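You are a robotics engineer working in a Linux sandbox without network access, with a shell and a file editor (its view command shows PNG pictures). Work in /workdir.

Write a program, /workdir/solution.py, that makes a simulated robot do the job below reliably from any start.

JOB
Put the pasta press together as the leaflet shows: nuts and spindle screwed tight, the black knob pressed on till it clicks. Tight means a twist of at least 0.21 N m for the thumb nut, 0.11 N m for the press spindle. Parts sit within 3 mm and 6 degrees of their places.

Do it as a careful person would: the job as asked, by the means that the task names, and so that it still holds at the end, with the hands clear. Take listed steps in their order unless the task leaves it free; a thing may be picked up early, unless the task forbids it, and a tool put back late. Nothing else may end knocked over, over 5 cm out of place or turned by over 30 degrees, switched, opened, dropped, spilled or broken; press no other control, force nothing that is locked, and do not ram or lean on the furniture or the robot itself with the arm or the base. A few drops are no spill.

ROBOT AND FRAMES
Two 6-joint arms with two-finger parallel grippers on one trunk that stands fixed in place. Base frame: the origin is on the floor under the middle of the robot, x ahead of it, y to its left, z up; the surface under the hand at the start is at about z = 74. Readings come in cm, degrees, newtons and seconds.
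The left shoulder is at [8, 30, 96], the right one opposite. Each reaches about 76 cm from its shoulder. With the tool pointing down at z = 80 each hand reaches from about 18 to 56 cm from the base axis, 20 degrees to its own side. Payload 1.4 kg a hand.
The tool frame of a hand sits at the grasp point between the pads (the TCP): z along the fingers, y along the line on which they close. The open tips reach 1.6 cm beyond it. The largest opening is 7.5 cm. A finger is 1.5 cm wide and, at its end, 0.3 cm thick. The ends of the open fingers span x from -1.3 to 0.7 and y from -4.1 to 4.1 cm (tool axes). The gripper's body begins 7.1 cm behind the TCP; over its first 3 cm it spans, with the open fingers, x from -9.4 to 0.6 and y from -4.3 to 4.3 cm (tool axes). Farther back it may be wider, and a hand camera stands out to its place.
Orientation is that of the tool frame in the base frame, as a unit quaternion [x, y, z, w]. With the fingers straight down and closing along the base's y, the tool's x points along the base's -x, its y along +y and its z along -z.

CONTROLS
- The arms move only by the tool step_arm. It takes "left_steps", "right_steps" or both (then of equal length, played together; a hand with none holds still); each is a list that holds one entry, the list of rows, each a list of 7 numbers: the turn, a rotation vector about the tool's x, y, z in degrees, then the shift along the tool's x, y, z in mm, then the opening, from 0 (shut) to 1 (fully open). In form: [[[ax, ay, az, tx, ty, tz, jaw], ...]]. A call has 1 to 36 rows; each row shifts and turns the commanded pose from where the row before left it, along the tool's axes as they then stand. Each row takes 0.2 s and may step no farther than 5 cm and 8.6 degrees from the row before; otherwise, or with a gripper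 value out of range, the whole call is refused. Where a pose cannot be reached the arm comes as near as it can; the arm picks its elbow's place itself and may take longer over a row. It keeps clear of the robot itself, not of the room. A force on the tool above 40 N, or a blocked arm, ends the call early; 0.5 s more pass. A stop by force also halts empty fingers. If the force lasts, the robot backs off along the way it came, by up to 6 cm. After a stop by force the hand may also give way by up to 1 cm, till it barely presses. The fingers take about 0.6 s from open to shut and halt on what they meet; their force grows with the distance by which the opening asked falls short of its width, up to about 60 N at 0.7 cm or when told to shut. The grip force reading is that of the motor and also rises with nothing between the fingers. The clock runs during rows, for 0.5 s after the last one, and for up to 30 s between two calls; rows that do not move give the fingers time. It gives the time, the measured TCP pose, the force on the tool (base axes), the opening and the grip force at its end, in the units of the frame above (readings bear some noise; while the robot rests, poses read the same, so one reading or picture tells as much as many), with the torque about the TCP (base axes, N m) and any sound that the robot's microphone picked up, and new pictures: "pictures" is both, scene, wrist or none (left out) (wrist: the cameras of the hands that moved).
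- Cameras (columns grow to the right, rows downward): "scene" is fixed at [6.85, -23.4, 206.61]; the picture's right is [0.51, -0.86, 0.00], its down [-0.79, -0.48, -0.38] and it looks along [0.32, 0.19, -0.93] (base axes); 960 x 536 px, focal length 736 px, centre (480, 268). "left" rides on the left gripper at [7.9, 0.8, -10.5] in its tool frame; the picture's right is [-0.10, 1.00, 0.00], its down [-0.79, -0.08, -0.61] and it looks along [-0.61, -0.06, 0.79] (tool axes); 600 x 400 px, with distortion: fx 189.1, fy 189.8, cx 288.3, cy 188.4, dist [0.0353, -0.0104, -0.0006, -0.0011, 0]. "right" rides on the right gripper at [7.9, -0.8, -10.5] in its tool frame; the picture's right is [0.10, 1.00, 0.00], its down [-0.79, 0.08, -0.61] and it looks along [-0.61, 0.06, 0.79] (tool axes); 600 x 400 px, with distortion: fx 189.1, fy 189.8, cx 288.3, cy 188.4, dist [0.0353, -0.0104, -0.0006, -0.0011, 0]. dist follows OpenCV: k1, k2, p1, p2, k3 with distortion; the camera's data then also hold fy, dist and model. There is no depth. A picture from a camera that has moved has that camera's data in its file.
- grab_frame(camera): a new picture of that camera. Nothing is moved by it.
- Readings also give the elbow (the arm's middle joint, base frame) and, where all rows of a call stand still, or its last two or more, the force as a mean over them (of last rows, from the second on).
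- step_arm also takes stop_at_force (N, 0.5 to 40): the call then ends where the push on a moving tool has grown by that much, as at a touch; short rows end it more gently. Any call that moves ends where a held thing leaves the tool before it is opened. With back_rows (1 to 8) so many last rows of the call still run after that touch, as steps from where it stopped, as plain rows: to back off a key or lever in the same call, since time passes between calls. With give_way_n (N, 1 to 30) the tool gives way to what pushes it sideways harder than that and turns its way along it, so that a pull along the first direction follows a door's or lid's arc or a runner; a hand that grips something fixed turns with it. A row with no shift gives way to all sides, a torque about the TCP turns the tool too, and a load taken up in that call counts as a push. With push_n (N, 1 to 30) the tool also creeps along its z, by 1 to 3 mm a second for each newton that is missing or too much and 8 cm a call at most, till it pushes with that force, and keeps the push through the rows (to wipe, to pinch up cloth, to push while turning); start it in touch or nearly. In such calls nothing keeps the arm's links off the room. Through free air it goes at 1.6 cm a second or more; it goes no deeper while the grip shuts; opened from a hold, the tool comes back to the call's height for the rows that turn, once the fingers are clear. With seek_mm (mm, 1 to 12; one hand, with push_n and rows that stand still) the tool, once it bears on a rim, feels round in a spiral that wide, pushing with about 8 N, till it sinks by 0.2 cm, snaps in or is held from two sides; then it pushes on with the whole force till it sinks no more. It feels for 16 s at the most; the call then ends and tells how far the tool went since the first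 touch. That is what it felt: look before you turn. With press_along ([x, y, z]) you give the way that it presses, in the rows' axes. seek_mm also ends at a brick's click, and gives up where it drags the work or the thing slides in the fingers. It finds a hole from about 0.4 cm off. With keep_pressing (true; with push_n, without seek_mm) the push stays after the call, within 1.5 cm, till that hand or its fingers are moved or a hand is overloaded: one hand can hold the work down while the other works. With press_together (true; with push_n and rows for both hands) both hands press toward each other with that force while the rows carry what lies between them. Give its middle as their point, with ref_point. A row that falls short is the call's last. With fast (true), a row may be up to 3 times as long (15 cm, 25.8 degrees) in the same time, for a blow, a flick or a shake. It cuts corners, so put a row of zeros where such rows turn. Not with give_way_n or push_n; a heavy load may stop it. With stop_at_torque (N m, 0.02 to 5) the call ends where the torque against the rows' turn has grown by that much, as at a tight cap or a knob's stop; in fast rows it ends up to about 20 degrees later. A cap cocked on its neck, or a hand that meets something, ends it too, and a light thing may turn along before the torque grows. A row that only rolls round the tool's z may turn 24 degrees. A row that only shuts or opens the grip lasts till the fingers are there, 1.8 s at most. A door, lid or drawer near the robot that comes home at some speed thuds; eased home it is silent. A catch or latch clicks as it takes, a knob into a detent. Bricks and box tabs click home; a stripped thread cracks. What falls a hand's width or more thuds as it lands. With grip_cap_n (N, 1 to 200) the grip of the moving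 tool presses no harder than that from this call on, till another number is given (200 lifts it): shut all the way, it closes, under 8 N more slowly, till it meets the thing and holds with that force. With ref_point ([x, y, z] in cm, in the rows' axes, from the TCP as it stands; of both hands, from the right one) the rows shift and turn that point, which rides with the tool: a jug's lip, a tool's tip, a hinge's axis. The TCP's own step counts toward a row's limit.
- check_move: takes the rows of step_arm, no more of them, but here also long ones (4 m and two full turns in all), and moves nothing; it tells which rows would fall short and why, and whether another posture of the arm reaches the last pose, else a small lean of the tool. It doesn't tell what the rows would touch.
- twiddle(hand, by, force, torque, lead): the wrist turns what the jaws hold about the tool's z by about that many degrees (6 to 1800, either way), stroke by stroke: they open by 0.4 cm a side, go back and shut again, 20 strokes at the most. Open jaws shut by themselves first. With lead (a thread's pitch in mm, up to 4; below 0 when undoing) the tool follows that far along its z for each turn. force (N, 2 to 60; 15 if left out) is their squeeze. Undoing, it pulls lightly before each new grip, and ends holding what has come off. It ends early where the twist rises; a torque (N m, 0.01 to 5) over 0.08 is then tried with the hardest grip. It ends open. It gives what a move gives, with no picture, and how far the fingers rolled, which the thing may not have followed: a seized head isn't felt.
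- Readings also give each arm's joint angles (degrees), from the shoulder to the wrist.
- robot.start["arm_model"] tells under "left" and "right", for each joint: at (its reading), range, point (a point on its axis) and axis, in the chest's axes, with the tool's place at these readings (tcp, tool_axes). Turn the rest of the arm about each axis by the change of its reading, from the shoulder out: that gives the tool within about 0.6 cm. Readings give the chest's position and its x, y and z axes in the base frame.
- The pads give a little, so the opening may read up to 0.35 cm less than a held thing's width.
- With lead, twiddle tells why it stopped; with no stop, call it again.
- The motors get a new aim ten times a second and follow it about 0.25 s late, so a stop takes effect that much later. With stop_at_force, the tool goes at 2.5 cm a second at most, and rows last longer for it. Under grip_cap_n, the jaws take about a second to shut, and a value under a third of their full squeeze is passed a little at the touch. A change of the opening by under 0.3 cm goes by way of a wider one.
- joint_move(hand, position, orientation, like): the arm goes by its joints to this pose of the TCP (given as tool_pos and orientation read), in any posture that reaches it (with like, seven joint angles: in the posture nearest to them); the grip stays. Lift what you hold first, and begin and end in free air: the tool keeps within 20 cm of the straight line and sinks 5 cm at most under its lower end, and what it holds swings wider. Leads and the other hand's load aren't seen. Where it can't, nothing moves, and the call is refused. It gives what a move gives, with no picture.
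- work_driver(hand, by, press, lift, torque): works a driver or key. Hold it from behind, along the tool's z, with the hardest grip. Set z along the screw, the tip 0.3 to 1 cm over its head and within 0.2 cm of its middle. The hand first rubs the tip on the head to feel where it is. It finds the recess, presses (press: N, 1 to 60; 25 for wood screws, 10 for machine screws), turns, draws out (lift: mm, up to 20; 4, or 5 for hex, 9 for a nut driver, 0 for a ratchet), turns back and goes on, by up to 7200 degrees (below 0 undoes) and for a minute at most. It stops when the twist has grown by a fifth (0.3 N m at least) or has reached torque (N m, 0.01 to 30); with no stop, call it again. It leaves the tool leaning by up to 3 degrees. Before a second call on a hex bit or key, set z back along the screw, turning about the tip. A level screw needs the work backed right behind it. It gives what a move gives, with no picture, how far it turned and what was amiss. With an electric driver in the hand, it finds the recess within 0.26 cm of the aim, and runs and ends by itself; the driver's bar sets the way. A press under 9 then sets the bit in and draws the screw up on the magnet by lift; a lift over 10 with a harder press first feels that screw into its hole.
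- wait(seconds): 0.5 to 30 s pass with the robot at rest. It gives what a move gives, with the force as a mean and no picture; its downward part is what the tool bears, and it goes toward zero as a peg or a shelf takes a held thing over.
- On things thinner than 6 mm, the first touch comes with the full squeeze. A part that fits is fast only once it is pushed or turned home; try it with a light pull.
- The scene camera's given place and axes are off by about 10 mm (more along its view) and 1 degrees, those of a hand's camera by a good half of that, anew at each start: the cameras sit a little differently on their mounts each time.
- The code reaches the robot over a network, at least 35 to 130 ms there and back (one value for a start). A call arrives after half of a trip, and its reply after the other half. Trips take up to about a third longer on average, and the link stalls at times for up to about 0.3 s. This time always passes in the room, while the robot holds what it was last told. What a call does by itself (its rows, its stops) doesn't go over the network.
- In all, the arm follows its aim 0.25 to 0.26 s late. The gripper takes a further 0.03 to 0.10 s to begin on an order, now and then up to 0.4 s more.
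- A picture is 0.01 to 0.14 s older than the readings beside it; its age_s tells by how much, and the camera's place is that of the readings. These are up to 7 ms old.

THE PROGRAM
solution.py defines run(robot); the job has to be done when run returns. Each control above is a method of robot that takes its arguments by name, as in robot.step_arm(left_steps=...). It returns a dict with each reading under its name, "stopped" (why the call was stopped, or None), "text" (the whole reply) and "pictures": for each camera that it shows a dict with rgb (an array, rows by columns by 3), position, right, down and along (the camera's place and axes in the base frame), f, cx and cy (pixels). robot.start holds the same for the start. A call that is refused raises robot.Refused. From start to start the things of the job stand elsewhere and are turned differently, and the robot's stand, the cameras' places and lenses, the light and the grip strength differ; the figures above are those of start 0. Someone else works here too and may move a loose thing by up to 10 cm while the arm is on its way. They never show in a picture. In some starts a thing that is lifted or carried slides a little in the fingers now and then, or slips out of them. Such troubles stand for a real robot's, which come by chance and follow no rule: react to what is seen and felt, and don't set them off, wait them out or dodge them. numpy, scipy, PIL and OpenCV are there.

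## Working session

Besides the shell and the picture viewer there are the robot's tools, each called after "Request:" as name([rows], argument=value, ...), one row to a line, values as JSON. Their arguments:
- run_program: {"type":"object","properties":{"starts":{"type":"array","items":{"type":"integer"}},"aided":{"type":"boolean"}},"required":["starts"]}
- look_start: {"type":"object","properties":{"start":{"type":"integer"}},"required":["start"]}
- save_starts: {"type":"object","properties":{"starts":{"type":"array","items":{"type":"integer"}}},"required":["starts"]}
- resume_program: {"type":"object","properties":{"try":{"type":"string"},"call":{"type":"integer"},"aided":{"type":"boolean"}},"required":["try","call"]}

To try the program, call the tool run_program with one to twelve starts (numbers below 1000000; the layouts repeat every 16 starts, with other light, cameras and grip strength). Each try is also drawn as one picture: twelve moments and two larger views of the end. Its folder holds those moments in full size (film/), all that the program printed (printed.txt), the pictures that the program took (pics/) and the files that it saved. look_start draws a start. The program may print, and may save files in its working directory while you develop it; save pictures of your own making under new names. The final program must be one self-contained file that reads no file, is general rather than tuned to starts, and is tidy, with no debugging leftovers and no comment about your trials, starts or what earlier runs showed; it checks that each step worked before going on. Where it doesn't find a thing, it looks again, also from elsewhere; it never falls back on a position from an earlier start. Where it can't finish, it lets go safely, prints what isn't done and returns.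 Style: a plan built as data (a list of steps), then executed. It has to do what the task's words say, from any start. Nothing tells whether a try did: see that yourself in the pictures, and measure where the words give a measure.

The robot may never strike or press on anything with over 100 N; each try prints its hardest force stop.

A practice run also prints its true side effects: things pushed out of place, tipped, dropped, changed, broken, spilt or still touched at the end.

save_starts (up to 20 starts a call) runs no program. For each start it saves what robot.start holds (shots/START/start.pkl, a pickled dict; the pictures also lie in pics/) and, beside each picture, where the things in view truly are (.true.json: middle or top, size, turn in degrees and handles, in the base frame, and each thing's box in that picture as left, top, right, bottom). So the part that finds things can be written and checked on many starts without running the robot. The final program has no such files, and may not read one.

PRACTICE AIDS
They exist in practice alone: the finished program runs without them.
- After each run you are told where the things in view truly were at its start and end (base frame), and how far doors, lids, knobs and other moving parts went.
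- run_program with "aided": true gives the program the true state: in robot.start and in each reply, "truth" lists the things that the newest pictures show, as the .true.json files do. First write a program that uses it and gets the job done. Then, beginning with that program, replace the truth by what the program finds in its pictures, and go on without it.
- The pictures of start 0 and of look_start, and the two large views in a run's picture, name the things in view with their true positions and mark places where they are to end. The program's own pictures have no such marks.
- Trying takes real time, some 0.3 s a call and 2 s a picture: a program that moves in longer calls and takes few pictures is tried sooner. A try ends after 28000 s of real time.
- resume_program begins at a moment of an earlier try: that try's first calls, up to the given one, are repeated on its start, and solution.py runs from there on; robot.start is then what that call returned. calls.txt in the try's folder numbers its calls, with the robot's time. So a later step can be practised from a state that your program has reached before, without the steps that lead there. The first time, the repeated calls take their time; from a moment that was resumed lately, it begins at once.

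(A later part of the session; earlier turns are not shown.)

```bash
cd /workdir && wc -l src/*.py && cat src/a_geom.py src/c_models.py
```

```text
  123 src/a_geom.py
  127 src/b_shapes.py
   51 src/c_models.py
  139 src/d_picture.py
  237 src/e_world.py
  124 src/f_find.py
  146 src/g_plan.py
  142 src/h_hands.py
  124 src/i_eyes.py
  430 src/j_tasks.py
   56 src/k_run.py
   71 src/x_dev.py
    2 src/x_run.py
 1772 total
import numpy as np
import cv2
from scipy.spatial.transform import Rotation

UP = np.array([0.0, 0.0, 1.0])
DOWN = np.diag([-1.0, 1.0, -1.0])
SIDE = {"left": -1.0, "right": 1.0}
OTHER = {"left": "right", "right": "left"}


def rot(vector):
    """Rotation matrix of a rotation vector in radians."""
    return cv2.Rodrigues(np.asarray(vector, float))[0]


def rotvec(matrix):
    return Rotation.from_matrix(matrix).as_rotvec()


def turn(axis, degrees):
    return rot(np.eye(3)["xyz".index(axis)] * np.radians(degrees))


def frame(R=np.eye(3), p=(0.0, 0.0, 0.0)):
    T = np.eye(4)
    T[:3, :3], T[:3, 3] = R, p
    return T


def inv(T):
    return frame(T[:3, :3].T, -T[:3, :3].T @ T[:3, 3])


def apply(T, points):
    return np.asarray(points, float) @ T[:3, :3].T + T[:3, 3]


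def shifted(T, by):
    return frame(T[:3, :3], T[:3, 3] + by)


def twist(v):
    """The pose that a small turn v[:3] and shift v[3:] lead to."""
    return frame(rot(v[:3]), v[3:])


def untwist(T):
    return np.r_[rotvec(T[:3, :3]), T[:3, 3]]


def adjoint(T):
    """Carries a small turn and shift from the frame T into the frame that T is given in."""
    A = np.zeros((6, 6))
    A[:3, :3] = A[3:, 3:] = T[:3, :3]
    A[3:, :3] = np.cross(T[:3, 3], T[:3, :3].T).T
    return A


def unit(v):
    return v / np.maximum(np.linalg.norm(v, axis=-1, keepdims=True), 1e-12)


def azimuth(v):
    return np.degrees(np.arctan2(v[1], v[0]))


def wrap(degrees, period=360.0):
    return (degrees + period / 2) % period - period / 2


def tool_pose(point, heading, lean):
    """Tool pose with level closing line, the fingers leaning out along the heading."""
    return frame(turn("z", heading) @ turn("y", -lean) @ DOWN, point)


def heading_of(pose):
    return azimuth(pose[:3, 1]) - 90


UPPER_ARM, FOREARM, FOREARM_BEND, WRIST = 26.4, 25.224, 13.762, 7.4
WRIST_IN_TOOL = np.array([-4.4, 0.0, -16.63])
JOINT_RANGE = np.array([[-148, 173], [-88, 118], [2, 175], [-88, 88], [2, 178], [-118, 118]], float)


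def arm_root(hand):
    return np.array([6.0, -30.0 * SIDE[hand], 96.0])


def forward(hand, q):
    """Tool pose, and a point on and the direction of each joint's axis."""
    s = SIDE[hand]
    Z = turn("z", s * q[0])
    ray = lambda a: Z @ [np.sin(np.radians(a)), 0.0, np.cos(np.radians(a))]
    shoulder = arm_root(hand) + 2.0 * Z[:, 0]
    elbow = shoulder + UPPER_ARM * ray(q[1])
    wrist = elbow + FOREARM * ray(q[1] + q[2] - FOREARM_BEND)
    centre = wrist + WRIST * ray(q[1] + q[2] + q[3])
    A = Z @ turn("y", q[1] + q[2] + q[3] - 180)
    R = A @ turn("x", -s * (q[4] - 90)) @ DOWN @ turn("z", s * q[5])
    points = np.array([arm_root(hand), shoulder, elbow, wrist, centre, centre])
    axes = np.array([s * UP, Z[:, 1], Z[:, 1], Z[:, 1], -s * A[:, 0], s * R[:, 2]])
    return frame(R, centre - R @ WRIST_IN_TOOL), points, axes


def inverse(hand, T):
    """Joint angles for a tool pose, or None where it is too far."""
    s = SIDE[hand]
    centre = apply(T, WRIST_IN_TOOL) - arm_root(hand)
    yaw = np.degrees(np.arctan2(centre[1], centre[0]))
    R = turn("z", -yaw) @ T[:3, :3]
    pitch = np.arctan2(R[0, 2], R[2, 2]) % (2 * np.pi)
    side = np.degrees(np.arcsin(np.clip(R[1, 2], -1, 1)))
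    rest = (turn("y", np.degrees(pitch) - 180) @ turn("x", side) @ DOWN).T @ R
    roll = np.degrees(np.arctan2(rest[1, 0], rest[0, 0]))
    x = np.hypot(centre[0], centre[1]) - 2.0 - WRIST * np.sin(pitch)
    z = centre[2] - WRIST * np.cos(pitch)
    c = (x * x + z * z - UPPER_ARM ** 2 - FOREARM ** 2) / (2 * UPPER_ARM * FOREARM)
    if abs(c) > 1:
        return None
    bend = np.arccos(c)
    lift = np.arctan2(x, z) - np.arctan2(FOREARM * np.sin(bend), UPPER_ARM + FOREARM * c)
    lift, elbow = np.degrees(lift), np.degrees(bend) + FOREARM_BEND
    return np.array([s * yaw, lift, elbow, np.degrees(pitch) - lift - elbow, 90 - s * side, s * roll])
from b_shapes import *  # build:drop

POST_Y, POST_TOP, SEAT_FLOOR, SEAT_RIM, STAND_FLOOR = 5.2, 17.65, 4.95, 5.65, 0.8
SHAPES = {
    "base": [Hull([(x * (5.39 - cut), y * (8.9 - cut), z) for x in (-1, 1) for y in (-1, 1)
                   for cut, z in ((0.09, 0), (0, 0.09), (0, 1.21), (0.09, 1.3))], GREEN),
             box((-3.39, 3.39), (-6.77, 6.77), (3.82, SEAT_FLOOR), GREEN),
             Lathe([(3.2, SEAT_FLOOR), (3.2, SEAT_RIM), (2.4, SEAT_RIM), (2.4, SEAT_FLOOR)], GREEN)]
            + [solid for y in (-POST_Y, POST_Y) for solid in
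               (rod(1.0, 1.3, 3.82, GREEN, (0, y)), rod(0.39, SEAT_FLOOR, POST_TOP, POST, (0, y)))],
    "die": [Lathe([(0, 0), (2.15, 0), (2.3, 0.15), (2.3, 1.82), (2.15, 1.97), (0, 1.97)], BRASS)],
    "barrel": [Lathe([(2.35, 0), (2.79, 0), (2.79, 8.45), (2.35, 8.45), (2.35, 0)], [STEEL, STEEL, RIM, HOLLOW])],
    "piston": [Lathe([(0, 0), (2.29, 0), (2.29, 1.6), (1.1, 1.6), (1.1, 4.17), (0, 4.17)], WHITE)],
    "yoke": [box((-1.8, 1.8), (-6.9, 6.9), (0, 1.8), RED),
             Lathe([(1.5, 1.8), (1.5, 2.15), (0.86, 2.15), (0, 2.15)], [BRASS, BRASS, HOLLOW])]
            + [Lathe([(0.45, 1.805), (0, 1.805)], HOLLOW, (0, y)) for y in (-POST_Y, POST_Y)],
    "nut": [Lathe([(0, 0), (0.9, 0), (0.9, 0.3), (1.48, 0.3), (1.48, 1.6), (0.42, 1.6), (0, 1.6)], [BRASS] * 5 + [HOLLOW])],
    "spindle": [Lathe([(0, 0), (0.74, 0), (0.74, 5.0), (1.4, 5.0), (1.4, 7.55), (0.76, 7.55), (0.76, 9.7),
                       (0.4, 9.9), (0.4, 10.95), (0, 10.95)], STEEL)],
    "stand": [box((-2.98, 2.98), (-2.98, 2.98), (0, 3.55), BLOCK)],
    "wheel": [Lathe([(3.85, 0), (4.53, 0), (4.68, 0.15), (4.68, 0.78), (4.53, 0.93), (3.85, 0.93), (3.7, 0.78),
                     (3.7, 0.15), (3.85, 0)], RED),
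              Lathe([(0, 0), (1.39, 0), (1.39, 2.29), (0.7, 2.29), (0, 2.29)], [RED, RED, RED, HOLLOW])]
             + [box((-3.8, 3.8), (-0.33, 0.33), (0.15, 0.78), RED, a) for a in (0, 60, 120)],
    "knob": [Lathe([(0, 0), (1.09, 0), (1.09, 1.62), (0.69, 2.07), (0, 2.07)], BLACK)],
    "leaflet": [Hull([(x, y, z) for x, z in ((0, 0), (9.2, 26.5), (18.4, 0)) for y in (-21, 21)], PAPER)],
    "leaflet's foot": [Hull([(0.35 * z + x, y, z) for x in (0, 0.2) for y in (-21, 21) for z in (0, 7)], WHITE)],
}
PAINT = {"base": GREEN, "die": BRASS, "barrel": STEEL, "piston": WHITE, "yoke": RED, "nut": BRASS,
         "spindle": STEEL, "stand": BLOCK, "wheel": RED, "knob": BLACK, "leaflet's foot": WHITE}
WEIGHT = {"die": 2.1, "barrel": 3.7, "piston": 0.4, "yoke": 2.3, "nut": 0.7, "spindle": 2.0, "wheel": 1.2, "knob": 0.1}
TURN_PERIOD = {"base": 180, "yoke": 180, "stand": 90, "wheel": 60}

# A finger in three levels, tip first: tool z, x of its two edges, thickness.
FINGER_LEVELS = [(1.42, 0.32, -0.94, 0.27), (-1.56, 0.55, -3.13, 0.63), (-4.4, 0.71, -5.2, 1.65)]


def finger(side):
    rings = [[(x, side * y, z) for x in (near, far) for y in (0, thick)] for z, near, far, thick in FINGER_LEVELS]
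    return [Hull(rings[0] + rings[1], BLACK), Hull(rings[1] + rings[2], BLACK),
            Hull([(x, side * y, z) for z, xs in ((-4.4, (0.8, -5.6)), (-6.2, (0.8, -8.8)), (-7.6, (0.8, -9.4)))
                  for x in xs for y in (-0.1, 2.1)], HIDDEN)]


JAW_LEVELS = [(1.6, 0.7, -1.3, 0.35), (-0.8, 0.7, -2.9, 0.75), (-2.7, 0.7, -5.0, 1.55), (-3.9, 0.7, -6.4, 1.7),
              (-5.2, 0.7, -9.4, 2.55), (-7.6, 0.7, -9.4, 2.6)]
FINGERS = {side: finger(side) for side in (-1, 1)}
PALM = [box((-9.6, 0.8), (-4.4, 4.4), (-10.1, -6.0), HIDDEN), box((-13.0, -0.9), (-3.9, 3.9), (-21.0, -10.1), HIDDEN)]
BOOM = [Hull([(x, y, z) for x, z in ((-1, -12.2), (-1, -10.8), (9, -9.7), (11, -12), (9, -14)) for y in (-2.3, 2.3)], HIDDEN)]
MARK = {"base": (0, 0, 3.5), "die": (0, 0, 1), "barrel": (0, 0, 8.4), "piston": (0, 0, 1.5), "yoke": (0, 3.2, 1), "nut": (0, 0, 0.8),
        "spindle": (0, 0, 7), "stand": (0, 0, 2), "wheel": (0, 0, 0.8), "knob": (0, 0, 1), "leaflet's foot": (1, 0, 3)}
```

```bash
cd /workdir && cat src/e_world.py src/f_find.py
```

```text
from d_picture import *  # build:drop


def variances(degrees, cm):
    return np.r_[np.radians(np.broadcast_to(degrees, 3)), np.broadcast_to(cm, 3)] ** 2


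class Link:
    """A frame whose pose on its parent is known only as well as the world's covariance says."""

    def __init__(self, world, parent=None, variance=np.zeros(6)):
        self.world, self.parent, self.local = world, parent, np.eye(4)
        self.slot = slice(len(world.cov), len(world.cov) + len(variance))
        world.cov = np.pad(world.cov, (0, len(variance)))
        world.cov[self.slot, self.slot] = np.diag(variance)
        world.links.append(self)

    @property
    def pose(self):
        return self.local if self.parent is None else self.parent.pose @ self.local

    def own_jacobian(self):
        return adjoint(self.pose)

    def jacobian(self):
        J = np.zeros((6, len(self.world.cov))) if self.parent is None else self.parent.jacobian()
        J[:, self.slot] = self.own_jacobian()
        return J

    def nudge(self, change, undo=False):
        self.local = self.local @ (inv(twist(change)) if undo else twist(change))

    def loosen(self, degrees, cm, keep=1.0):
        cov = self.world.cov
        cov[self.slot] *= keep
        cov[:, self.slot] *= keep
        cov[self.slot, self.slot] += np.diag(variances(degrees, cm))

    def put(self, pose, degrees, cm, parent=None):
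        self.parent, self.local = parent, pose if parent is None else inv(parent.pose) @ pose
        self.loosen(degrees, cm, keep=0.0)


class Thing(Link):
    """A part of the press, its base or the spindle's stand."""

    def __init__(self, world, name):
        super().__init__(world)
        self.kind = name.split()[-1]
        self.solids = SHAPES[self.kind]
        self.known = self.mounted = False


class Arm(Link):
    """An arm with the errors of its readings: joint offsets, and a tilt and shift of the shoulder."""

    def __init__(self, world, hand):
        super().__init__(world, world.trunk, np.r_[np.radians([2.2] * 6 + [0.8] * 2), [1.2] * 3] ** 2)
        self.hand, self.errors, self.tied = hand, np.zeros(11), False
        self.tool = Link(world, self, variances(0.3, 0.15))
        self.camera = Link(world, self.tool, variances(0.5, 0.35))
        self.read, self.joints, self.opening = np.eye(4), None, 0.0

    def shoulder(self):
        root = frame(p=arm_root(self.hand))
        return root @ twist(np.insert(self.errors[6:], 2, 0.0)) @ inv(root)

    def nudge(self, change, undo=False):
        self.errors = self.errors + (-change if undo else change)
        true, self.points, self.axes = forward(self.hand, self.joints + np.degrees(self.errors[:6]))
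        self.local = self.shoulder() @ true @ inv(forward(self.hand, self.joints)[0]) @ self.read

    def own_jacobian(self):
        joints = np.c_[self.axes, np.cross(self.points, self.axes)].T
        root = np.delete(adjoint(frame(p=arm_root(self.hand))), 2, axis=1)
        return adjoint(self.parent.pose @ self.shoulder()) @ np.c_[joints, root]

    def follow(self, read, joints, opening):
        """Take over a new reading. What was learnt of the joints' play fades as they move."""
        travel = np.inf if self.joints is None else np.abs(joints - self.joints).sum()
        self.read, self.joints, self.opening = read, joints, opening
        self.nudge(0.0)
        keep = np.exp(-travel / 60.0) * (0.85 if travel > 0.25 else 0.995)
        self.tool.local = twist(untwist(self.tool.local) * np.exp(-travel / 60.0))
        self.tool.loosen(0.3 * np.sqrt(1 - keep ** 2), 0.15 * np.sqrt(1 - keep ** 2), keep)

    def joints_for(self, pose):
        """The joint readings at which the tool truly has this pose, or None if it is too far."""
        q = inverse(self.hand, inv(self.parent.pose @ self.shoulder()) @ pose @ inv(self.tool.local))
        return None if q is None else q - np.degrees(self.errors[:6])

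    def joints_now(self):
        q = self.joints_for(self.tool.pose)
        return q if q is not None and np.abs(q - self.joints).max() < 5 else self.joints

    def pose_at(self, joints):
        return self.parent.pose @ self.shoulder() @ forward(self.hand, joints + np.degrees(self.errors[:6]))[0] @ self.tool.local

    def root(self):
        return apply(self.parent.pose, arm_root(self.hand))

    def bearing(self, point):
        return azimuth(point - self.root())

    def off_the_trunk(self, pose):
        return apply(inv(self.parent.pose) @ pose, [WRIST_IN_TOOL, self.camera.local[:3, 3]])[:, 0].min() > 21.0

    def limbs(self, pose):
        """Points along the middle of the forearm and of the wrist's housings, with the tool at this pose."""
        joints = self.joints_for(pose)
        _, points, axes = forward(self.hand, self.joints if joints is None else joints)
        elbow, wrist, centre = points[2:5]
        nose = -6.5 * SIDE[self.hand] * axes[4]
        return apply(self.parent.pose, [*np.linspace(elbow, wrist, 7)[2:], centre, centre + nose, (centre + wrist) / 2 + nose])

    def fingers(self):
        return [(FINGERS[side], self.tool.pose @ frame(p=(0, side * self.opening / 2, 0))) for side in (-1, 1)]


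class View:
    """A hand's picture, the reading that goes with it, and what fitting it to the world gave."""

    def __init__(self, arm, data):
        self.arm, self.picture = arm, Picture(data)
        self.reading = (arm.read, arm.joints, arm.opening)
        self.camera, self.support = arm.camera.pose, {}

    def confirms(self, thing):
        good, seen = self.support.get(thing, (0, 0))
        return good >= max(10, 0.55 * seen)

    def refutes(self, thing):
        good, seen = self.support.get(thing, (0, 0))
        return seen >= 30 and good < 0.25 * seen


class World:
    """Where everything is, in the frame of the press's base, kept by a Kalman filter on outlines."""

    def __init__(self, names):
        self.cov, self.links = np.zeros((0, 0)), []
        self.trunk = Link(self)
        self.trunk.local = frame(p=-TABLE_Z * UP)
        self.arms = {hand: Arm(self, hand) for hand in SIDE}
        self.things = {name: Thing(self, name) for name in names}
        self.random = np.random.default_rng(0)

    def known(self):
        return [thing for thing in self.things.values() if thing.known]

    def loose(self):
        return [thing for thing in self.things.values() if thing.kind in WEIGHT and not thing.mounted and thing.parent is None]

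    def held(self, hand):
        return [thing for thing in self.known() if thing.parent is self.arms[hand].tool]

    def nudge(self, change, undo=False):
        for link in self.links:
            link.nudge(change[link.slot], undo)

    def scene(self, arm):
        """The bodies before a hand's camera, and the links of those whose outlines are fitted."""
        other = self.arms[OTHER[arm.hand]]
        bodies = [(thing.solids, thing.pose) for thing in self.known()] + arm.fingers()
        bodies += [(PALM, arm.tool.pose), (PALM + BOOM, other.tool.pose)] + other.fingers()
        return bodies, self.known() + [arm.tool] * 2

    def settle(self, view, change, ignored):
        """Pull the outlines onto the picture from a first guess; the world is left as it was."""
        camera, picture, size = view.arm.camera, view.picture, len(self.cov)
        widest = 8.0
        while True:
            self.nudge(change)
            bodies, links = self.scene(view.arm)
            outline = Outline(picture, camera.pose, bodies, range(len(links)))
            relative = [adjoint(inv(camera.pose)) @ (link.jacobian() - camera.jacobian()) for link in links]
            self.nudge(change, undo=True)
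            groups = [(links[i], relative[i], outline.body == i) for i in np.unique(outline.body)]
            lever = outline.leverage(picture)
            A = np.zeros((len(lever), size))
            for _, J, own in groups:
                A[own] = lever[own] @ J
            coarse = np.maximum(1.0, 15.0 / np.linalg.norm(outline.seen, axis=1))
            spread = np.minimum(np.sqrt((A @ self.cov * A).sum(1) + 0.6 * coarse ** 2), widest * coarse)
            offset, quality = outline.match(picture, spread)
            trust = (quality > 0.1) * np.minimum(quality / 0.5, 1) * np.where(outline.clear, 1.0, 0.4)
            bias = np.c_[0.15 * outline.normal, np.full(len(lever), 0.25)] * coarse[:, None]
            wanted, error = offset + A @ change, offset
            for scale in (1.0, 0.6, 0.45):
                H, g = np.zeros((size, size)), np.zeros(size)
                weight = trust / (1 + (error / (scale * spread)) ** 2) / (0.3 * spread ** 2 + 0.1)
                for link, J, own in groups:
                    if link not in ignored and np.mean(trust[own] > 0) > 0.3:
                        L, B, w = np.c_[lever[own], wanted[own]], bias[own], weight[own]
                        M = L.T * w @ L - L.T * w @ B @ np.linalg.solve(B.T * w @ B + np.eye(3), B.T * w @ L)
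                        H += J.T @ M[:6, :6] @ J
                        g += J.T @ M[:6, 6]
                cov = np.linalg.solve(np.eye(size) + self.cov @ H, self.cov)
                change = cov @ g
                error = wanted - A @ change
            if widest <= 0.8:
                break
            widest = (spread / coarse).max()
            widest = max(0.8, widest * (0.85 if np.abs((error - offset) / coarse).max() > 0.5 * widest else 0.5))
        agrees = (quality > 0.1) & (np.abs(error) < coarse)
        support = {link: (0, 0) for link in links}
        for link, _, own in groups:
            support[link] = (support[link][0] + agrees[own].sum(), support[link][1] + own.sum())
        return change, (cov + cov.T) / 2, support

    def fit(self, view, guess=None, tries=1, need=None):
        """Learn from a view, unless it fails to show the needed thing. What it does not bear out has no say."""
        guess = np.zeros(len(self.cov)) if guess is None else guess
        starts = [guess] + [self.random.multivariate_normal(guess, 0.3 * self.cov, check_valid="ignore") for _ in range(tries - 1)]
        results = [self.settle(view, start, ()) for start in starts]
        change, cov, support = max(results, key=lambda result: sum(good for good, _ in result[2].values()))
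        doubted = [link for link, (good, seen) in support.items() if 0 < good < 0.4 * seen]
        if doubted:
            change, cov, support = self.settle(view, change, doubted)
        view.support = support
        if need is not None and not view.confirms(need):
            return False
        self.nudge(change)
        self.cov, view.camera = cov, view.arm.camera.pose
        return True

    def guess(self, view, thing, seen):
        """The likeliest change that puts a thing about where it was seen, in the camera's frame."""
        camera = view.arm.camera
        J = adjoint(inv(thing.pose)) @ (thing.jacobian() - camera.jacobian())
        miss = untwist(inv(thing.pose) @ camera.pose @ seen)
        return self.cov @ J.T @ np.linalg.solve(J @ self.cov @ J.T + np.diag(variances(4.0, 0.4)), miss)

    def recall(self, view):
        """Set an arm to the reading at which a view was taken."""
        view.arm.follow(*view.reading)
        view.camera = view.arm.camera.pose
from e_world import *  # build:drop

TILE = 8.0
LEAST_SCORE = {"barrel": 0.3, "spindle": 0.21}


def free_pixels(world, view):
    """Which pixels show neither the hand nor a thing that is known already."""
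    picture, tool = view.picture, view.camera @ inv(view.arm.camera.local)
    bodies = [(thing.solids, thing.pose) for thing in world.known()] + [(PALM, tool)]
    bodies += [(FINGERS[side], tool @ frame(p=(0, side * view.reading[2] / 2, 0))) for side in (-1, 1)]
    grid = np.stack(np.meshgrid(*(np.arange(1.5, n, 4) for n in picture.size)), -1)
    rays = picture.rays(grid.reshape(-1, 2)) @ view.camera[:3, :3].T
    free = (cast(bodies, view.camera[:3, 3], rays)[2] < 0).reshape(grid.shape[:2])
    return np.pad(cv2.resize(free.astype(np.float32), picture.size.tolist())[2:-2, 2:-2], 2)


def square(half, step):
    line = np.arange(-half, half + step / 2, step)
    return np.stack(np.meshgrid(line, line, 0.0), -1).reshape(-1, 3)


def evidence(view, free, kind, pose, shifts, width):
    """For a pose under each shift: how well the picture shows the outline, and what share of it is in sight."""
    picture, paint = view.picture, PAINT[kind]
    outline = Outline(picture, view.camera, [(SHAPES[kind], pose)], [0])
    if paint in SCORED:
        outline.keep(outline.inner == paint)
    if len(outline.body) < 12 or not picture.shows(outline.pixel, 7).all():
        return np.zeros((2, len(shifts)))
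    outline.keep(slice(None, None, 1 + len(outline.body) // 90))
    pixels = picture.project(np.float32(outline.seen) + np.float32(shifts @ view.camera[:3, :3])[:, None])
    out = np.float32(width * outline.normal)
    if paint in SCORED:
        score = sample(picture.score[paint], pixels - out) - sample(picture.score[paint], pixels + out)
    else:
        jump, ripple = (np.abs(sample(picture.rgb, pixels + d) - sample(picture.rgb, pixels - d)) @ np.ones(3, np.float32)
                        for d in (out, out[:, ::-1] * np.float32([1, -1])))
        score = (jump - ripple) / (jump + 25.0)
    wood = np.maximum(0.3 + 0.7 * sample(picture.score[ROOM], pixels + 2 * out), outline.outer != ROOM)
    sight = sample(free, pixels - out)
    return np.array([(np.maximum(score, 0) * wood * sight).mean(1), sight.mean(1)])


def apart(found):
    """The best of each cluster among (score, pose), best first."""
    best = []
    for score, pose in sorted(found, key=lambda entry: -entry[0])[:200]:
        if all(np.linalg.norm(pose[:3, 3] - other[:3, 3]) > 2.0 for _, other in best):
            best.append((score, pose))
    return best


def sweep(world, view, free, kind, rests, width):
    """Slide a thing's outline over the table, in each of its resting poses, as one view sees it."""
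    picture, to_camera = view.picture, inv(view.camera)
    hint = picture.score[PAINT[kind]] if PAINT[kind] in SCORED else cv2.dilate(1 - picture.score[ROOM], np.ones((11, 11)))
    hint = cv2.blur(hint * free, (7, 7))
    tiles = apply(world.trunk.pose, [(x, y, 0) for x in np.arange(20, 78, TILE) for y in np.arange(-52, 53, TILE)])
    for tile in tiles * [1, 1, 0]:
        grid = square(0.55 * TILE, 1.3 * width * max(apply(to_camera, tile)[2], 15.0) / picture.focal[0])
        for rest in rests:
            marks = apply(to_camera, tile + grid + apply(rest, MARK[kind]))
            pixels = picture.project(marks)
            likely = grid[(marks[:, 2] > 5) & (np.linalg.norm(marks, axis=1) < 55) & picture.shows(pixels, 6)
                          & (sample(hint, pixels[None])[0] > 0.25)]
            if len(likely):
                middle = likely.mean(0)
                score, sight = evidence(view, free, kind, shifted(rest, tile + middle), likely - middle, width)
                score /= np.maximum(sight, 0.75)
                yield score.max(), shifted(rest, tile + likely[score.argmax()])


def scan(world, views, kind, rests, width=1.6):
    """Likely poses of a thing on the table, scored by all the views together, best first."""
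    masks = [free_pixels(world, view) for view in views]
    found, shifts = [], square(0.45, 0.15)
    for view, free in zip(views, masks):
        for _, pose in apart(sweep(world, view, free, kind, rests, width))[:3]:
            score, sight = sum(evidence(*pair, kind, pose, shifts, width) for pair in zip(views, masks))
            score /= sight + 0.5
            found.append((score.max(), shifted(pose, shifts[score.argmax()])))
    return apart(found)


def turned(rest, period, step):
    return [frame(turn("z", yaw)) @ rest for yaw in np.arange(-period / 2, period / 2, step)] or [rest]


def find_base(world, views):
    """Tie each arm to the press's base. Returns whether both have seen it."""
    base = world.things["base"]
    for hand in ("right", "left"):
        arm, found, base.known = world.arms[hand], [], False
        for view in views:
            if view.arm is arm and not arm.tied:
                world.recall(view)
                found += [(score, view, inv(view.camera) @ pose)
                          for score, pose in scan(world, [view], "base", turned(np.eye(4), 180, 10), 4.0)[:1]]
        base.known = True
        for _, view, seen in sorted(found, key=lambda entry: -entry[0]):
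            world.recall(view)
            if not world.arms[OTHER[hand]].tied:
                world.trunk.put(inv(view.camera @ seen) @ world.trunk.pose, (0.2, 0.2, 10), (8, 8, 0.5))
            arm.tied = world.fit(view, world.guess(view, base, seen), tries=3, need=base)
            if arm.tied:
                break
    return all(arm.tied for arm in world.arms.values())


def find_thing(world, views, thing, rests):
    """Look for a thing on the table, and take the first place that the views bear out."""
    thing.known = False
    found = scan(world, views, thing.kind, rests)
    for score, pose in found[:3]:
        thing.known = score > LEAST_SCORE.get(thing.kind, 0.33)
        thing.put(pose, (0, 0, 5), (0.4, 0.4, 0))
        for view in sorted(views, key=lambda v: np.linalg.norm(v.camera[:3, 3] - pose[:3, 3])) if thing.known else ():
            world.recall(view)
            if world.fit(view, need=thing):
                thing.debug = (round(float(score), 2), [round(float(s), 2) for s, p in found if p is not pose][:2], view.support[thing])  # dev
                return True
        thing.known = False
    return False
```

```bash
cd /workdir && cat src/g_plan.py src/h_hands.py
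```

```text
from f_find import *  # build:drop
from functools import cache
from scipy.spatial.distance import cdist

PINCH = np.array([-0.3, 0.0, 0.9])
JOINT_LEVER = np.array([0.9, 0.9, 0.7, 0.45, 0.3, 0.2])
ESCAPES = [UP] + [turn("z", yaw) @ [0.85, 0.0, 0.5] for yaw in range(0, 360, 45)]
LIMB_RADIUS = 4.0
BALL = unit(np.array([(x, y, z) for x in (-1, 0, 1) for y in (-1, 0, 1) for z in (-1, 0, 1)], float))


class Trouble(Exception):
    """A step did not work out."""


def skin(solids, step=0.8):
    """Points spread over the edges and round faces of some solids."""
    points = []
    for solid in solids:
        if isinstance(solid, Hull):
            points += [solid.corners] + [along(*solid.corners[line], step)[0] for line in solid.lines]
            continue
        for a, b, _ in solid.faces():
            for r, z in np.linspace(a, b, 2 + int(np.linalg.norm(b - a) / step)):
                angle = np.linspace(0, 2 * np.pi, 6 + int(5 * r / step), endpoint=False)
                points.append(solid.at + np.c_[r * np.cos(angle), r * np.sin(angle), z + 0 * angle])
    return np.unique(np.vstack(points).round(3), axis=0)


SKIN = {kind: skin(solids) for kind, solids in SHAPES.items()}


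def hand_solids(opening):
    return PALM + BOOM + [Hull([(x, side * (opening / 2 + y), z) for z, near, far, thick in JAW_LEVELS[k:k + 2]
                                for x in (near, far) for y in (0, thick)], HIDDEN)
                          for k in range(len(JAW_LEVELS) - 1) for side in (-1, 1)]


def joint_margin(q):
    """Degrees left to the nearest joint limit; a nearly straight elbow counts as one."""
    return -np.inf if q is None else min((q - JOINT_RANGE[:, 0]).min(), (JOINT_RANGE[:, 1] - q).min(), q[2] - 26.0)


def pinch_pose(point, heading, lean):
    return tool_pose(point, heading, lean) @ frame(p=-PINCH)


class Space:
    """The room that one hand has, with what it holds, among the things and the other hand."""

    def __init__(self, world, arm, opening, without=(), other_poses=None):
        other = world.arms[OTHER[arm.hand]]
        things = [thing for thing in world.known() if thing not in without]
        self.arm, self.solids = arm, hand_solids(opening)
        self.load = [(thing.kind, thing.local) for thing in things if thing.parent is arm.tool]
        self.corners = np.vstack([solid.corners for solid in self.solids] + [apply(local, SKIN[kind]) for kind, local in self.load])
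        self.points = np.vstack([np.zeros((0, 3))] + [apply(thing.pose, SKIN[thing.kind]) for thing in things
                                                      if thing.parent is not arm.tool])
        self.walls = [(thing.solids[0], inv(thing.pose)) for thing in things if thing.kind == "leaflet"]
        poses, cloud = [other.tool.pose] if other_poses is None else other_poses, skin(hand_solids(7.5), 2.0)
        self.rival = np.vstack([np.zeros((0, 3))] + [apply(pose, cloud) for pose in poses]
                               + [point + LIMB_RADIUS * BALL for pose in poses for point in other.limbs(pose)])

    def clearance(self, pose, enough=3.0):
        """The narrowest gap, in cm, with the tool at this pose."""
        corners = apply(pose, self.corners)
        gap = min([enough, corners[:, 2].min() + 0.8] + [wall.distance(apply(T, corners)).min() for wall, T in self.walls])
        if len(self.rival):
            gap = min(gap, cdist(self.arm.limbs(pose), self.rival).min() - LIMB_RADIUS - 2.0)
        for cloud, berth in ((self.points, 0.0), (self.rival, 2.0)):
            for solids, local in [(self.solids, np.eye(4))] + [(SHAPES[kind], local) for kind, local in self.load]:
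                points = apply(inv(pose @ local), cloud)
                reach = (points * points).sum(1)
                for solid in solids:
                    near = reach - 2 * points @ solid.centre < (solid.radius + max(gap, 0) + berth) ** 2 - solid.centre @ solid.centre
                    if near.any():
                        gap = min(gap, solid.distance(points[near]).min() - berth)
        return gap

    def escape(self, pose):
        """Poses that lead from a tight place upward into the open, always towards more room."""
        way = [pose]
        while len(way) < 9 and self.clearance(way[-1]) < 2.3:
            steps = [shifted(way[-1], step) for step in ESCAPES]
            steps = [step for step in steps if joint_margin(self.arm.joints_for(step)) > 1]
            room = [self.clearance(step) + 0.3 * (step[2, 3] - way[-1][2, 3]) for step in steps]
            if max(room, default=-np.inf) < self.clearance(way[-1]):
                break
            way.append(steps[np.argmax(room)])
        return way

    def route(self, goal):
        """Stretches of joint waypoints to a pose, each with its pace: out of the present place, across and in."""
        arm = self.arm
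        out, into = self.escape(arm.tool.pose), self.escape(goal)
        tight = [(pose[:3, 3], self.clearance(pose)) for pose in (out[-1], into[-1])]

        def clear(way, berth):
            for a, b in zip(way, way[1:]):
                line = np.linspace(a, b, 2 + int(np.abs(b - a) @ JOINT_LEVER / (berth + 0.5)))[1:]
                for q in line[np.argsort(np.arange(1, len(line) + 1) * 0.618 % 1)]:
                    pose = arm.pose_at(q)
                    need = min([berth] + [gap - 0.3 + 0.08 * berth * np.linalg.norm(pose[:3, 3] - p) for p, gap in tight])
                    if self.clearance(pose, need) < need:
                        return False
            return True

        def legs(pose):
            home, back, front = unit(np.array([arm.root() - pose[:3, 3], pose[:3, 0], -arm.parent.pose[:3, 0]]) * [1, 1, 0])
            for up in (0, 3, 6, 10, 14, 19):
                for aside in (0, 4 * home, 9 * home, 15 * home, 4 * back, 9 * back, 8 * front):
                    way = [arm.joints_for(shifted(pose, part * (up * UP + aside))) for part in (0, 0.25, 0.5, 0.75, 1)]
                    if way[0] is not None and min(map(joint_margin, way)) >= min(1, joint_margin(way[0])):
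                        yield way

        exits, entries = list(legs(out[-1])) or [[arm.joints]], list(legs(into[-1]))
        pairs = sorted(((i, j) for i in range(len(exits)) for j in range(len(entries))), key=lambda pair: np.linalg.norm(
            np.diff(exits[pair[0]] + entries[pair[1]][::-1], axis=0) * JOINT_LEVER, axis=1).sum())
        for berth in (2.5, 1.4, 0.7):
            open_exit, open_entry = (cache(lambda k, ways=ways: clear(ways[k], berth)) for ways in (exits, entries))
            for i, j in pairs:
                if open_exit(i) and open_entry(j) and clear([exits[i][-1], entries[j][-1]], berth):
                    return [([arm.joints_for(pose) for pose in out[1:]], 0.8), (exits[i] + entries[j][::-1], berth + 0.3),
                            ([arm.joints_for(pose) for pose in into[-2::-1]], 0.8)]
        raise Trouble(f"the {arm.hand} hand has no clear way")


def viewpoint(world, space, picture, targets, eyes, hiding=()):
    """The tool pose that best shows the target points, among eyes given as (place, merit)."""
    arm, options = space.arm, []
    bodies = [(thing.solids, thing.pose) for thing in world.known()] + list(hiding)
    for eye, merit in eyes:
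        distance = np.linalg.norm(targets - eye, axis=1)
        unhidden = cast(bodies, eye, unit(targets - eye))[0] > distance - 4.0
        for heading in arm.bearing(eye) + np.arange(-90, 91, 15):
            for lean in range(-15, 76, 15):
                pose = tool_pose(eye, heading, lean) @ frame(p=-arm.camera.local[:3, 3])
                seen = apply(inv(pose @ arm.camera.local), targets)
                shown = unhidden & (seen[:, 2] > 0) & picture.shows(picture.project(seen), 25)
                if shown.mean() > 0.4 and joint_margin(arm.joints_for(pose)) > 8 and arm.off_the_trunk(pose):
                    shown &= np.isinf(cast([(space.solids, pose)], eye, unit(targets - eye))[0])
                    options.append((merit + 2 * shown.mean() + unit(seen)[:, 2].mean(), pose))
    for _, pose in sorted(options, key=lambda option: -option[0]):
        if space.clearance(pose) >= 2.5:
            return pose
    raise Trouble(f"the {arm.hand} hand has no place to look from")
from g_plan import *  # build:drop
import re
from contextlib import suppress
from itertools import islice

FULL_OPENING, NEARLY_SHUT = 7.5, 0.2
MOST_ROWS = 36
STIFFNESS = np.array([80.0, 80.0, 80.0, 10.0, 10.0, 10.0])
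FRICTION = np.array([0.22, 0.65, 0.33, 0.3, 0.28, 0.27])
QUIVER = FRICTION * [2.2, 1.6, -2.2, -2.4, 2.4, 2.4]
RUN_UP = np.array([0.3, 0.4, 0.4, 0.6, 0.6, 0.6])


class Hands:
    """Moves the soft arms to true poses, and feeds every reading and picture to the world."""

    def __init__(self, robot, world):
        self.robot, self.world, self.views, self.gripped, self.heard = robot, world, {}, {}, ""
        self.drag = {hand: [0.08] for hand in SIDE}
        self.take(robot.start)
        self.jaw = {hand: arm.opening for hand, arm in world.arms.items()}
        self.command = {hand: arm.read for hand, arm in world.arms.items()}
        for hand, arm in world.arms.items():
            arm.camera.local = inv(arm.read) @ Picture(robot.start["pictures"][hand]).given
            self.views[hand] = View(arm, robot.start["pictures"][hand])

    def take(self, reply):
        self.reply = reply
        for hand, arm in self.world.arms.items():
            read = frame(Rotation.from_quat(reply[hand + "_orientation"]).as_matrix(), reply[hand + "_tool_pos"])
            arm.follow(read, np.delete(reply[hand + "_joint angles"], 2), reply[hand + "_opening"])
        return reply

    def rows(self, hand, aim):
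        """The rows that take the commanded pose to an aim, rounded as the robot rounds them."""
        step = untwist(inv(self.command[hand]) @ aim)
        count = 1 + int(max(np.linalg.norm(step[3:]) / 4.5, np.degrees(np.linalg.norm(step[:3])) / 8.0))
        for left in range(count, 0, -1):
            step = untwist(inv(self.command[hand]) @ aim) / left
            degrees, mm = np.degrees(step[:3]).round(2), (10 * step[3:]).round(1)
            self.command[hand] = self.command[hand] @ twist(np.r_[np.radians(degrees), mm / 10])
            yield [*degrees.tolist(), *mm.tolist(), float(np.clip(self.jaw[hand] / FULL_OPENING, 0, 1))]

    def play(self, hand, aims, **options):
        """Command one pose after the other. Returns why the arm stopped early, if it did."""
        rows = (row for aim in aims for row in self.rows(hand, aim))
        while batch := list(islice(rows, MOST_ROWS)):
            if stopped := self.send({hand: batch}, **options):
                return stopped
        return None

    def send(self, rows, **options):
        """One call of the robot, with rows for one hand or both. Returns why it ended early, if it did."""
        try:
            reply = self.take(self.robot.step_arm(**{hand + "_steps": [rows[hand]] for hand in rows}, **options))
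        except self.robot.Refused as refusal:
            self.command.update({hand: self.world.arms[hand].read for hand in rows})
            raise Trouble(f"a move was refused: {refusal}") from refusal
        self.heard += " ".join(re.findall("heard: .*", reply["text"]))
        stopped = reply["stopped"] or ("a pose was out of reach" if "out of reach" in reply["text"] else None)
        if stopped:
            self.command.update({hand: self.world.arms[hand].read for hand in rows})
        for hand, arm in self.world.arms.items():
            for thing in self.world.held(hand):
                if arm.opening < 0.4 * self.gripped[hand]:
                    thing.put(thing.pose, 0, 0)
                    thing.known = False
                    raise Trouble(f"the {thing.kind} slipped out of the fingers")
        return stopped

    def hold(self, hand, thing):
        arm = self.world.arms[hand]
        thing.put(thing.pose, 2.0, 0.15, arm.tool)
        self.gripped[hand] = arm.opening

    def set_jaw(self, hand, opening, **options):
        self.jaw[hand] = opening
        self.play(hand, [self.command[hand]] * 2, **options)

    def snap(self, *hands):
        self.send({hand: list(self.rows(hand, self.command[hand])) for hand in hands}, pictures="wrist")
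        self.views.update({hand: View(self.world.arms[hand], self.reply["pictures"][hand]) for hand in hands})
        return [self.views[hand] for hand in hands]

    def aim(self, hand, joints, push=0.0):
        """The command under which the arm rests at these joint angles, bears its load and pushes down with it."""
        tool, points, axes = forward(hand, joints)
        middle, lift = PINCH, -push
        for thing in self.world.held(hand):
            middle, lift = apply(thing.local, MARK[thing.kind] * UP / 2), WEIGHT[thing.kind] - push
        torque = (np.cross((apply(tool, middle) - points) / 100, lift * UP) * axes).sum(1)
        return forward(hand, joints + np.degrees(torque / STIFFNESS))[0]

    def follow(self, hand, waypoints, pace=3.0, push=0.0, quiver=0.0, **options):
        """Run through joint waypoints at about `pace` cm a row. Friction is met by leading each joint, or by a quiver."""
        corners = np.array([self.world.arms[hand].joints_now()] + list(waypoints))
        fine = np.vstack([corners[:1]] + [np.linspace(a, b, 2 + int(np.abs(b - a).max() / 3))[1:] for a, b in zip(corners, corners[1:])])
        poses = [forward(hand, q)[0] for q in fine]
        steps = np.array([untwist(inv(a) @ b) for a, b in zip(poses, poses[1:])])
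        cost = np.maximum(np.linalg.norm(steps[:, 3:], axis=1) / pace, np.degrees(np.linalg.norm(steps[:, :3], axis=1)) / min(6.0, 8 * pace))
        clock = np.r_[0, np.cumsum(cost + 1e-9)]
        times = np.linspace(0, clock[-1], 2 + int(clock[-1]))
        path = np.column_stack([np.interp(times, clock, column) for column in fine.T])
        drags = [np.zeros(6)]
        for change in np.diff(path, axis=0):
            drags.append(np.clip(drags[-1] + change / 0.15, -1, 1))
        led = path[1:] + FRICTION * drags[1:] * (1 - 0.6 * quiver)
        if quiver:
            led = [q + quiver * (-1) ** k * QUIVER for k, q in enumerate([*led, led[-1], led[-1]])] + [led[-1]]
        return self.play(hand, [self.aim(hand, q, push) for q in led], **options)

    def reach(self, hand, pose):
        joints = self.world.arms[hand].joints_for(pose)
        if joint_margin(joints) < -8:
            raise Trouble(f"the {hand} hand does not reach")
        return joints

    def glide(self, hand, *poses, pace=1.0, **options):
        """Move in straight lines through true poses."""
        waypoints = []
        for a, b in zip((self.world.arms[hand].tool.pose,) + poses, poses):
            step = untwist(inv(a) @ b)
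            count = 1 + int(np.linalg.norm(step * [10, 10, 10, 1, 1, 1]))
            waypoints += [self.reach(hand, a @ twist(step * (k + 1) / count)) for k in range(count)]
        return self.follow(hand, waypoints, pace, **options)

    def sink_to(self, hand, pose):
        """Come down slowly to a pose in free air, each joint from the side that it keeps when the tool sinks on."""
        goal, near, far = (self.reach(hand, shifted(pose, up * UP)) for up in (0, 0.6, 1.1))
        if not self.follow(hand, [far + np.where(far > goal + 0.02, RUN_UP, -RUN_UP), near, goal], pace=0.18):
            miss = untwist(inv(forward(hand, goal)[0]) @ self.world.arms[hand].read)
            note("    settle miss", forward(hand, goal)[0][:3, :3] @ miss[3:] * 10, np.degrees(miss[:3]))  # dev
            size = np.linalg.norm(miss[3:])
            self.command[hand] = self.command[hand] @ twist(miss * size / (size + 0.15))

    def travel(self, hand, goal):
        """Go to a pose by a clear way."""
        arm = self.world.arms[hand]
        space = Space(self.world, arm, max(arm.opening, self.jaw[hand]))
        for waypoints, pace in space.route(goal):
            if waypoints and (stopped := self.follow(hand, waypoints, pace)):
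                raise Trouble(f"the {hand} hand was stopped on its way: {stopped}")
```

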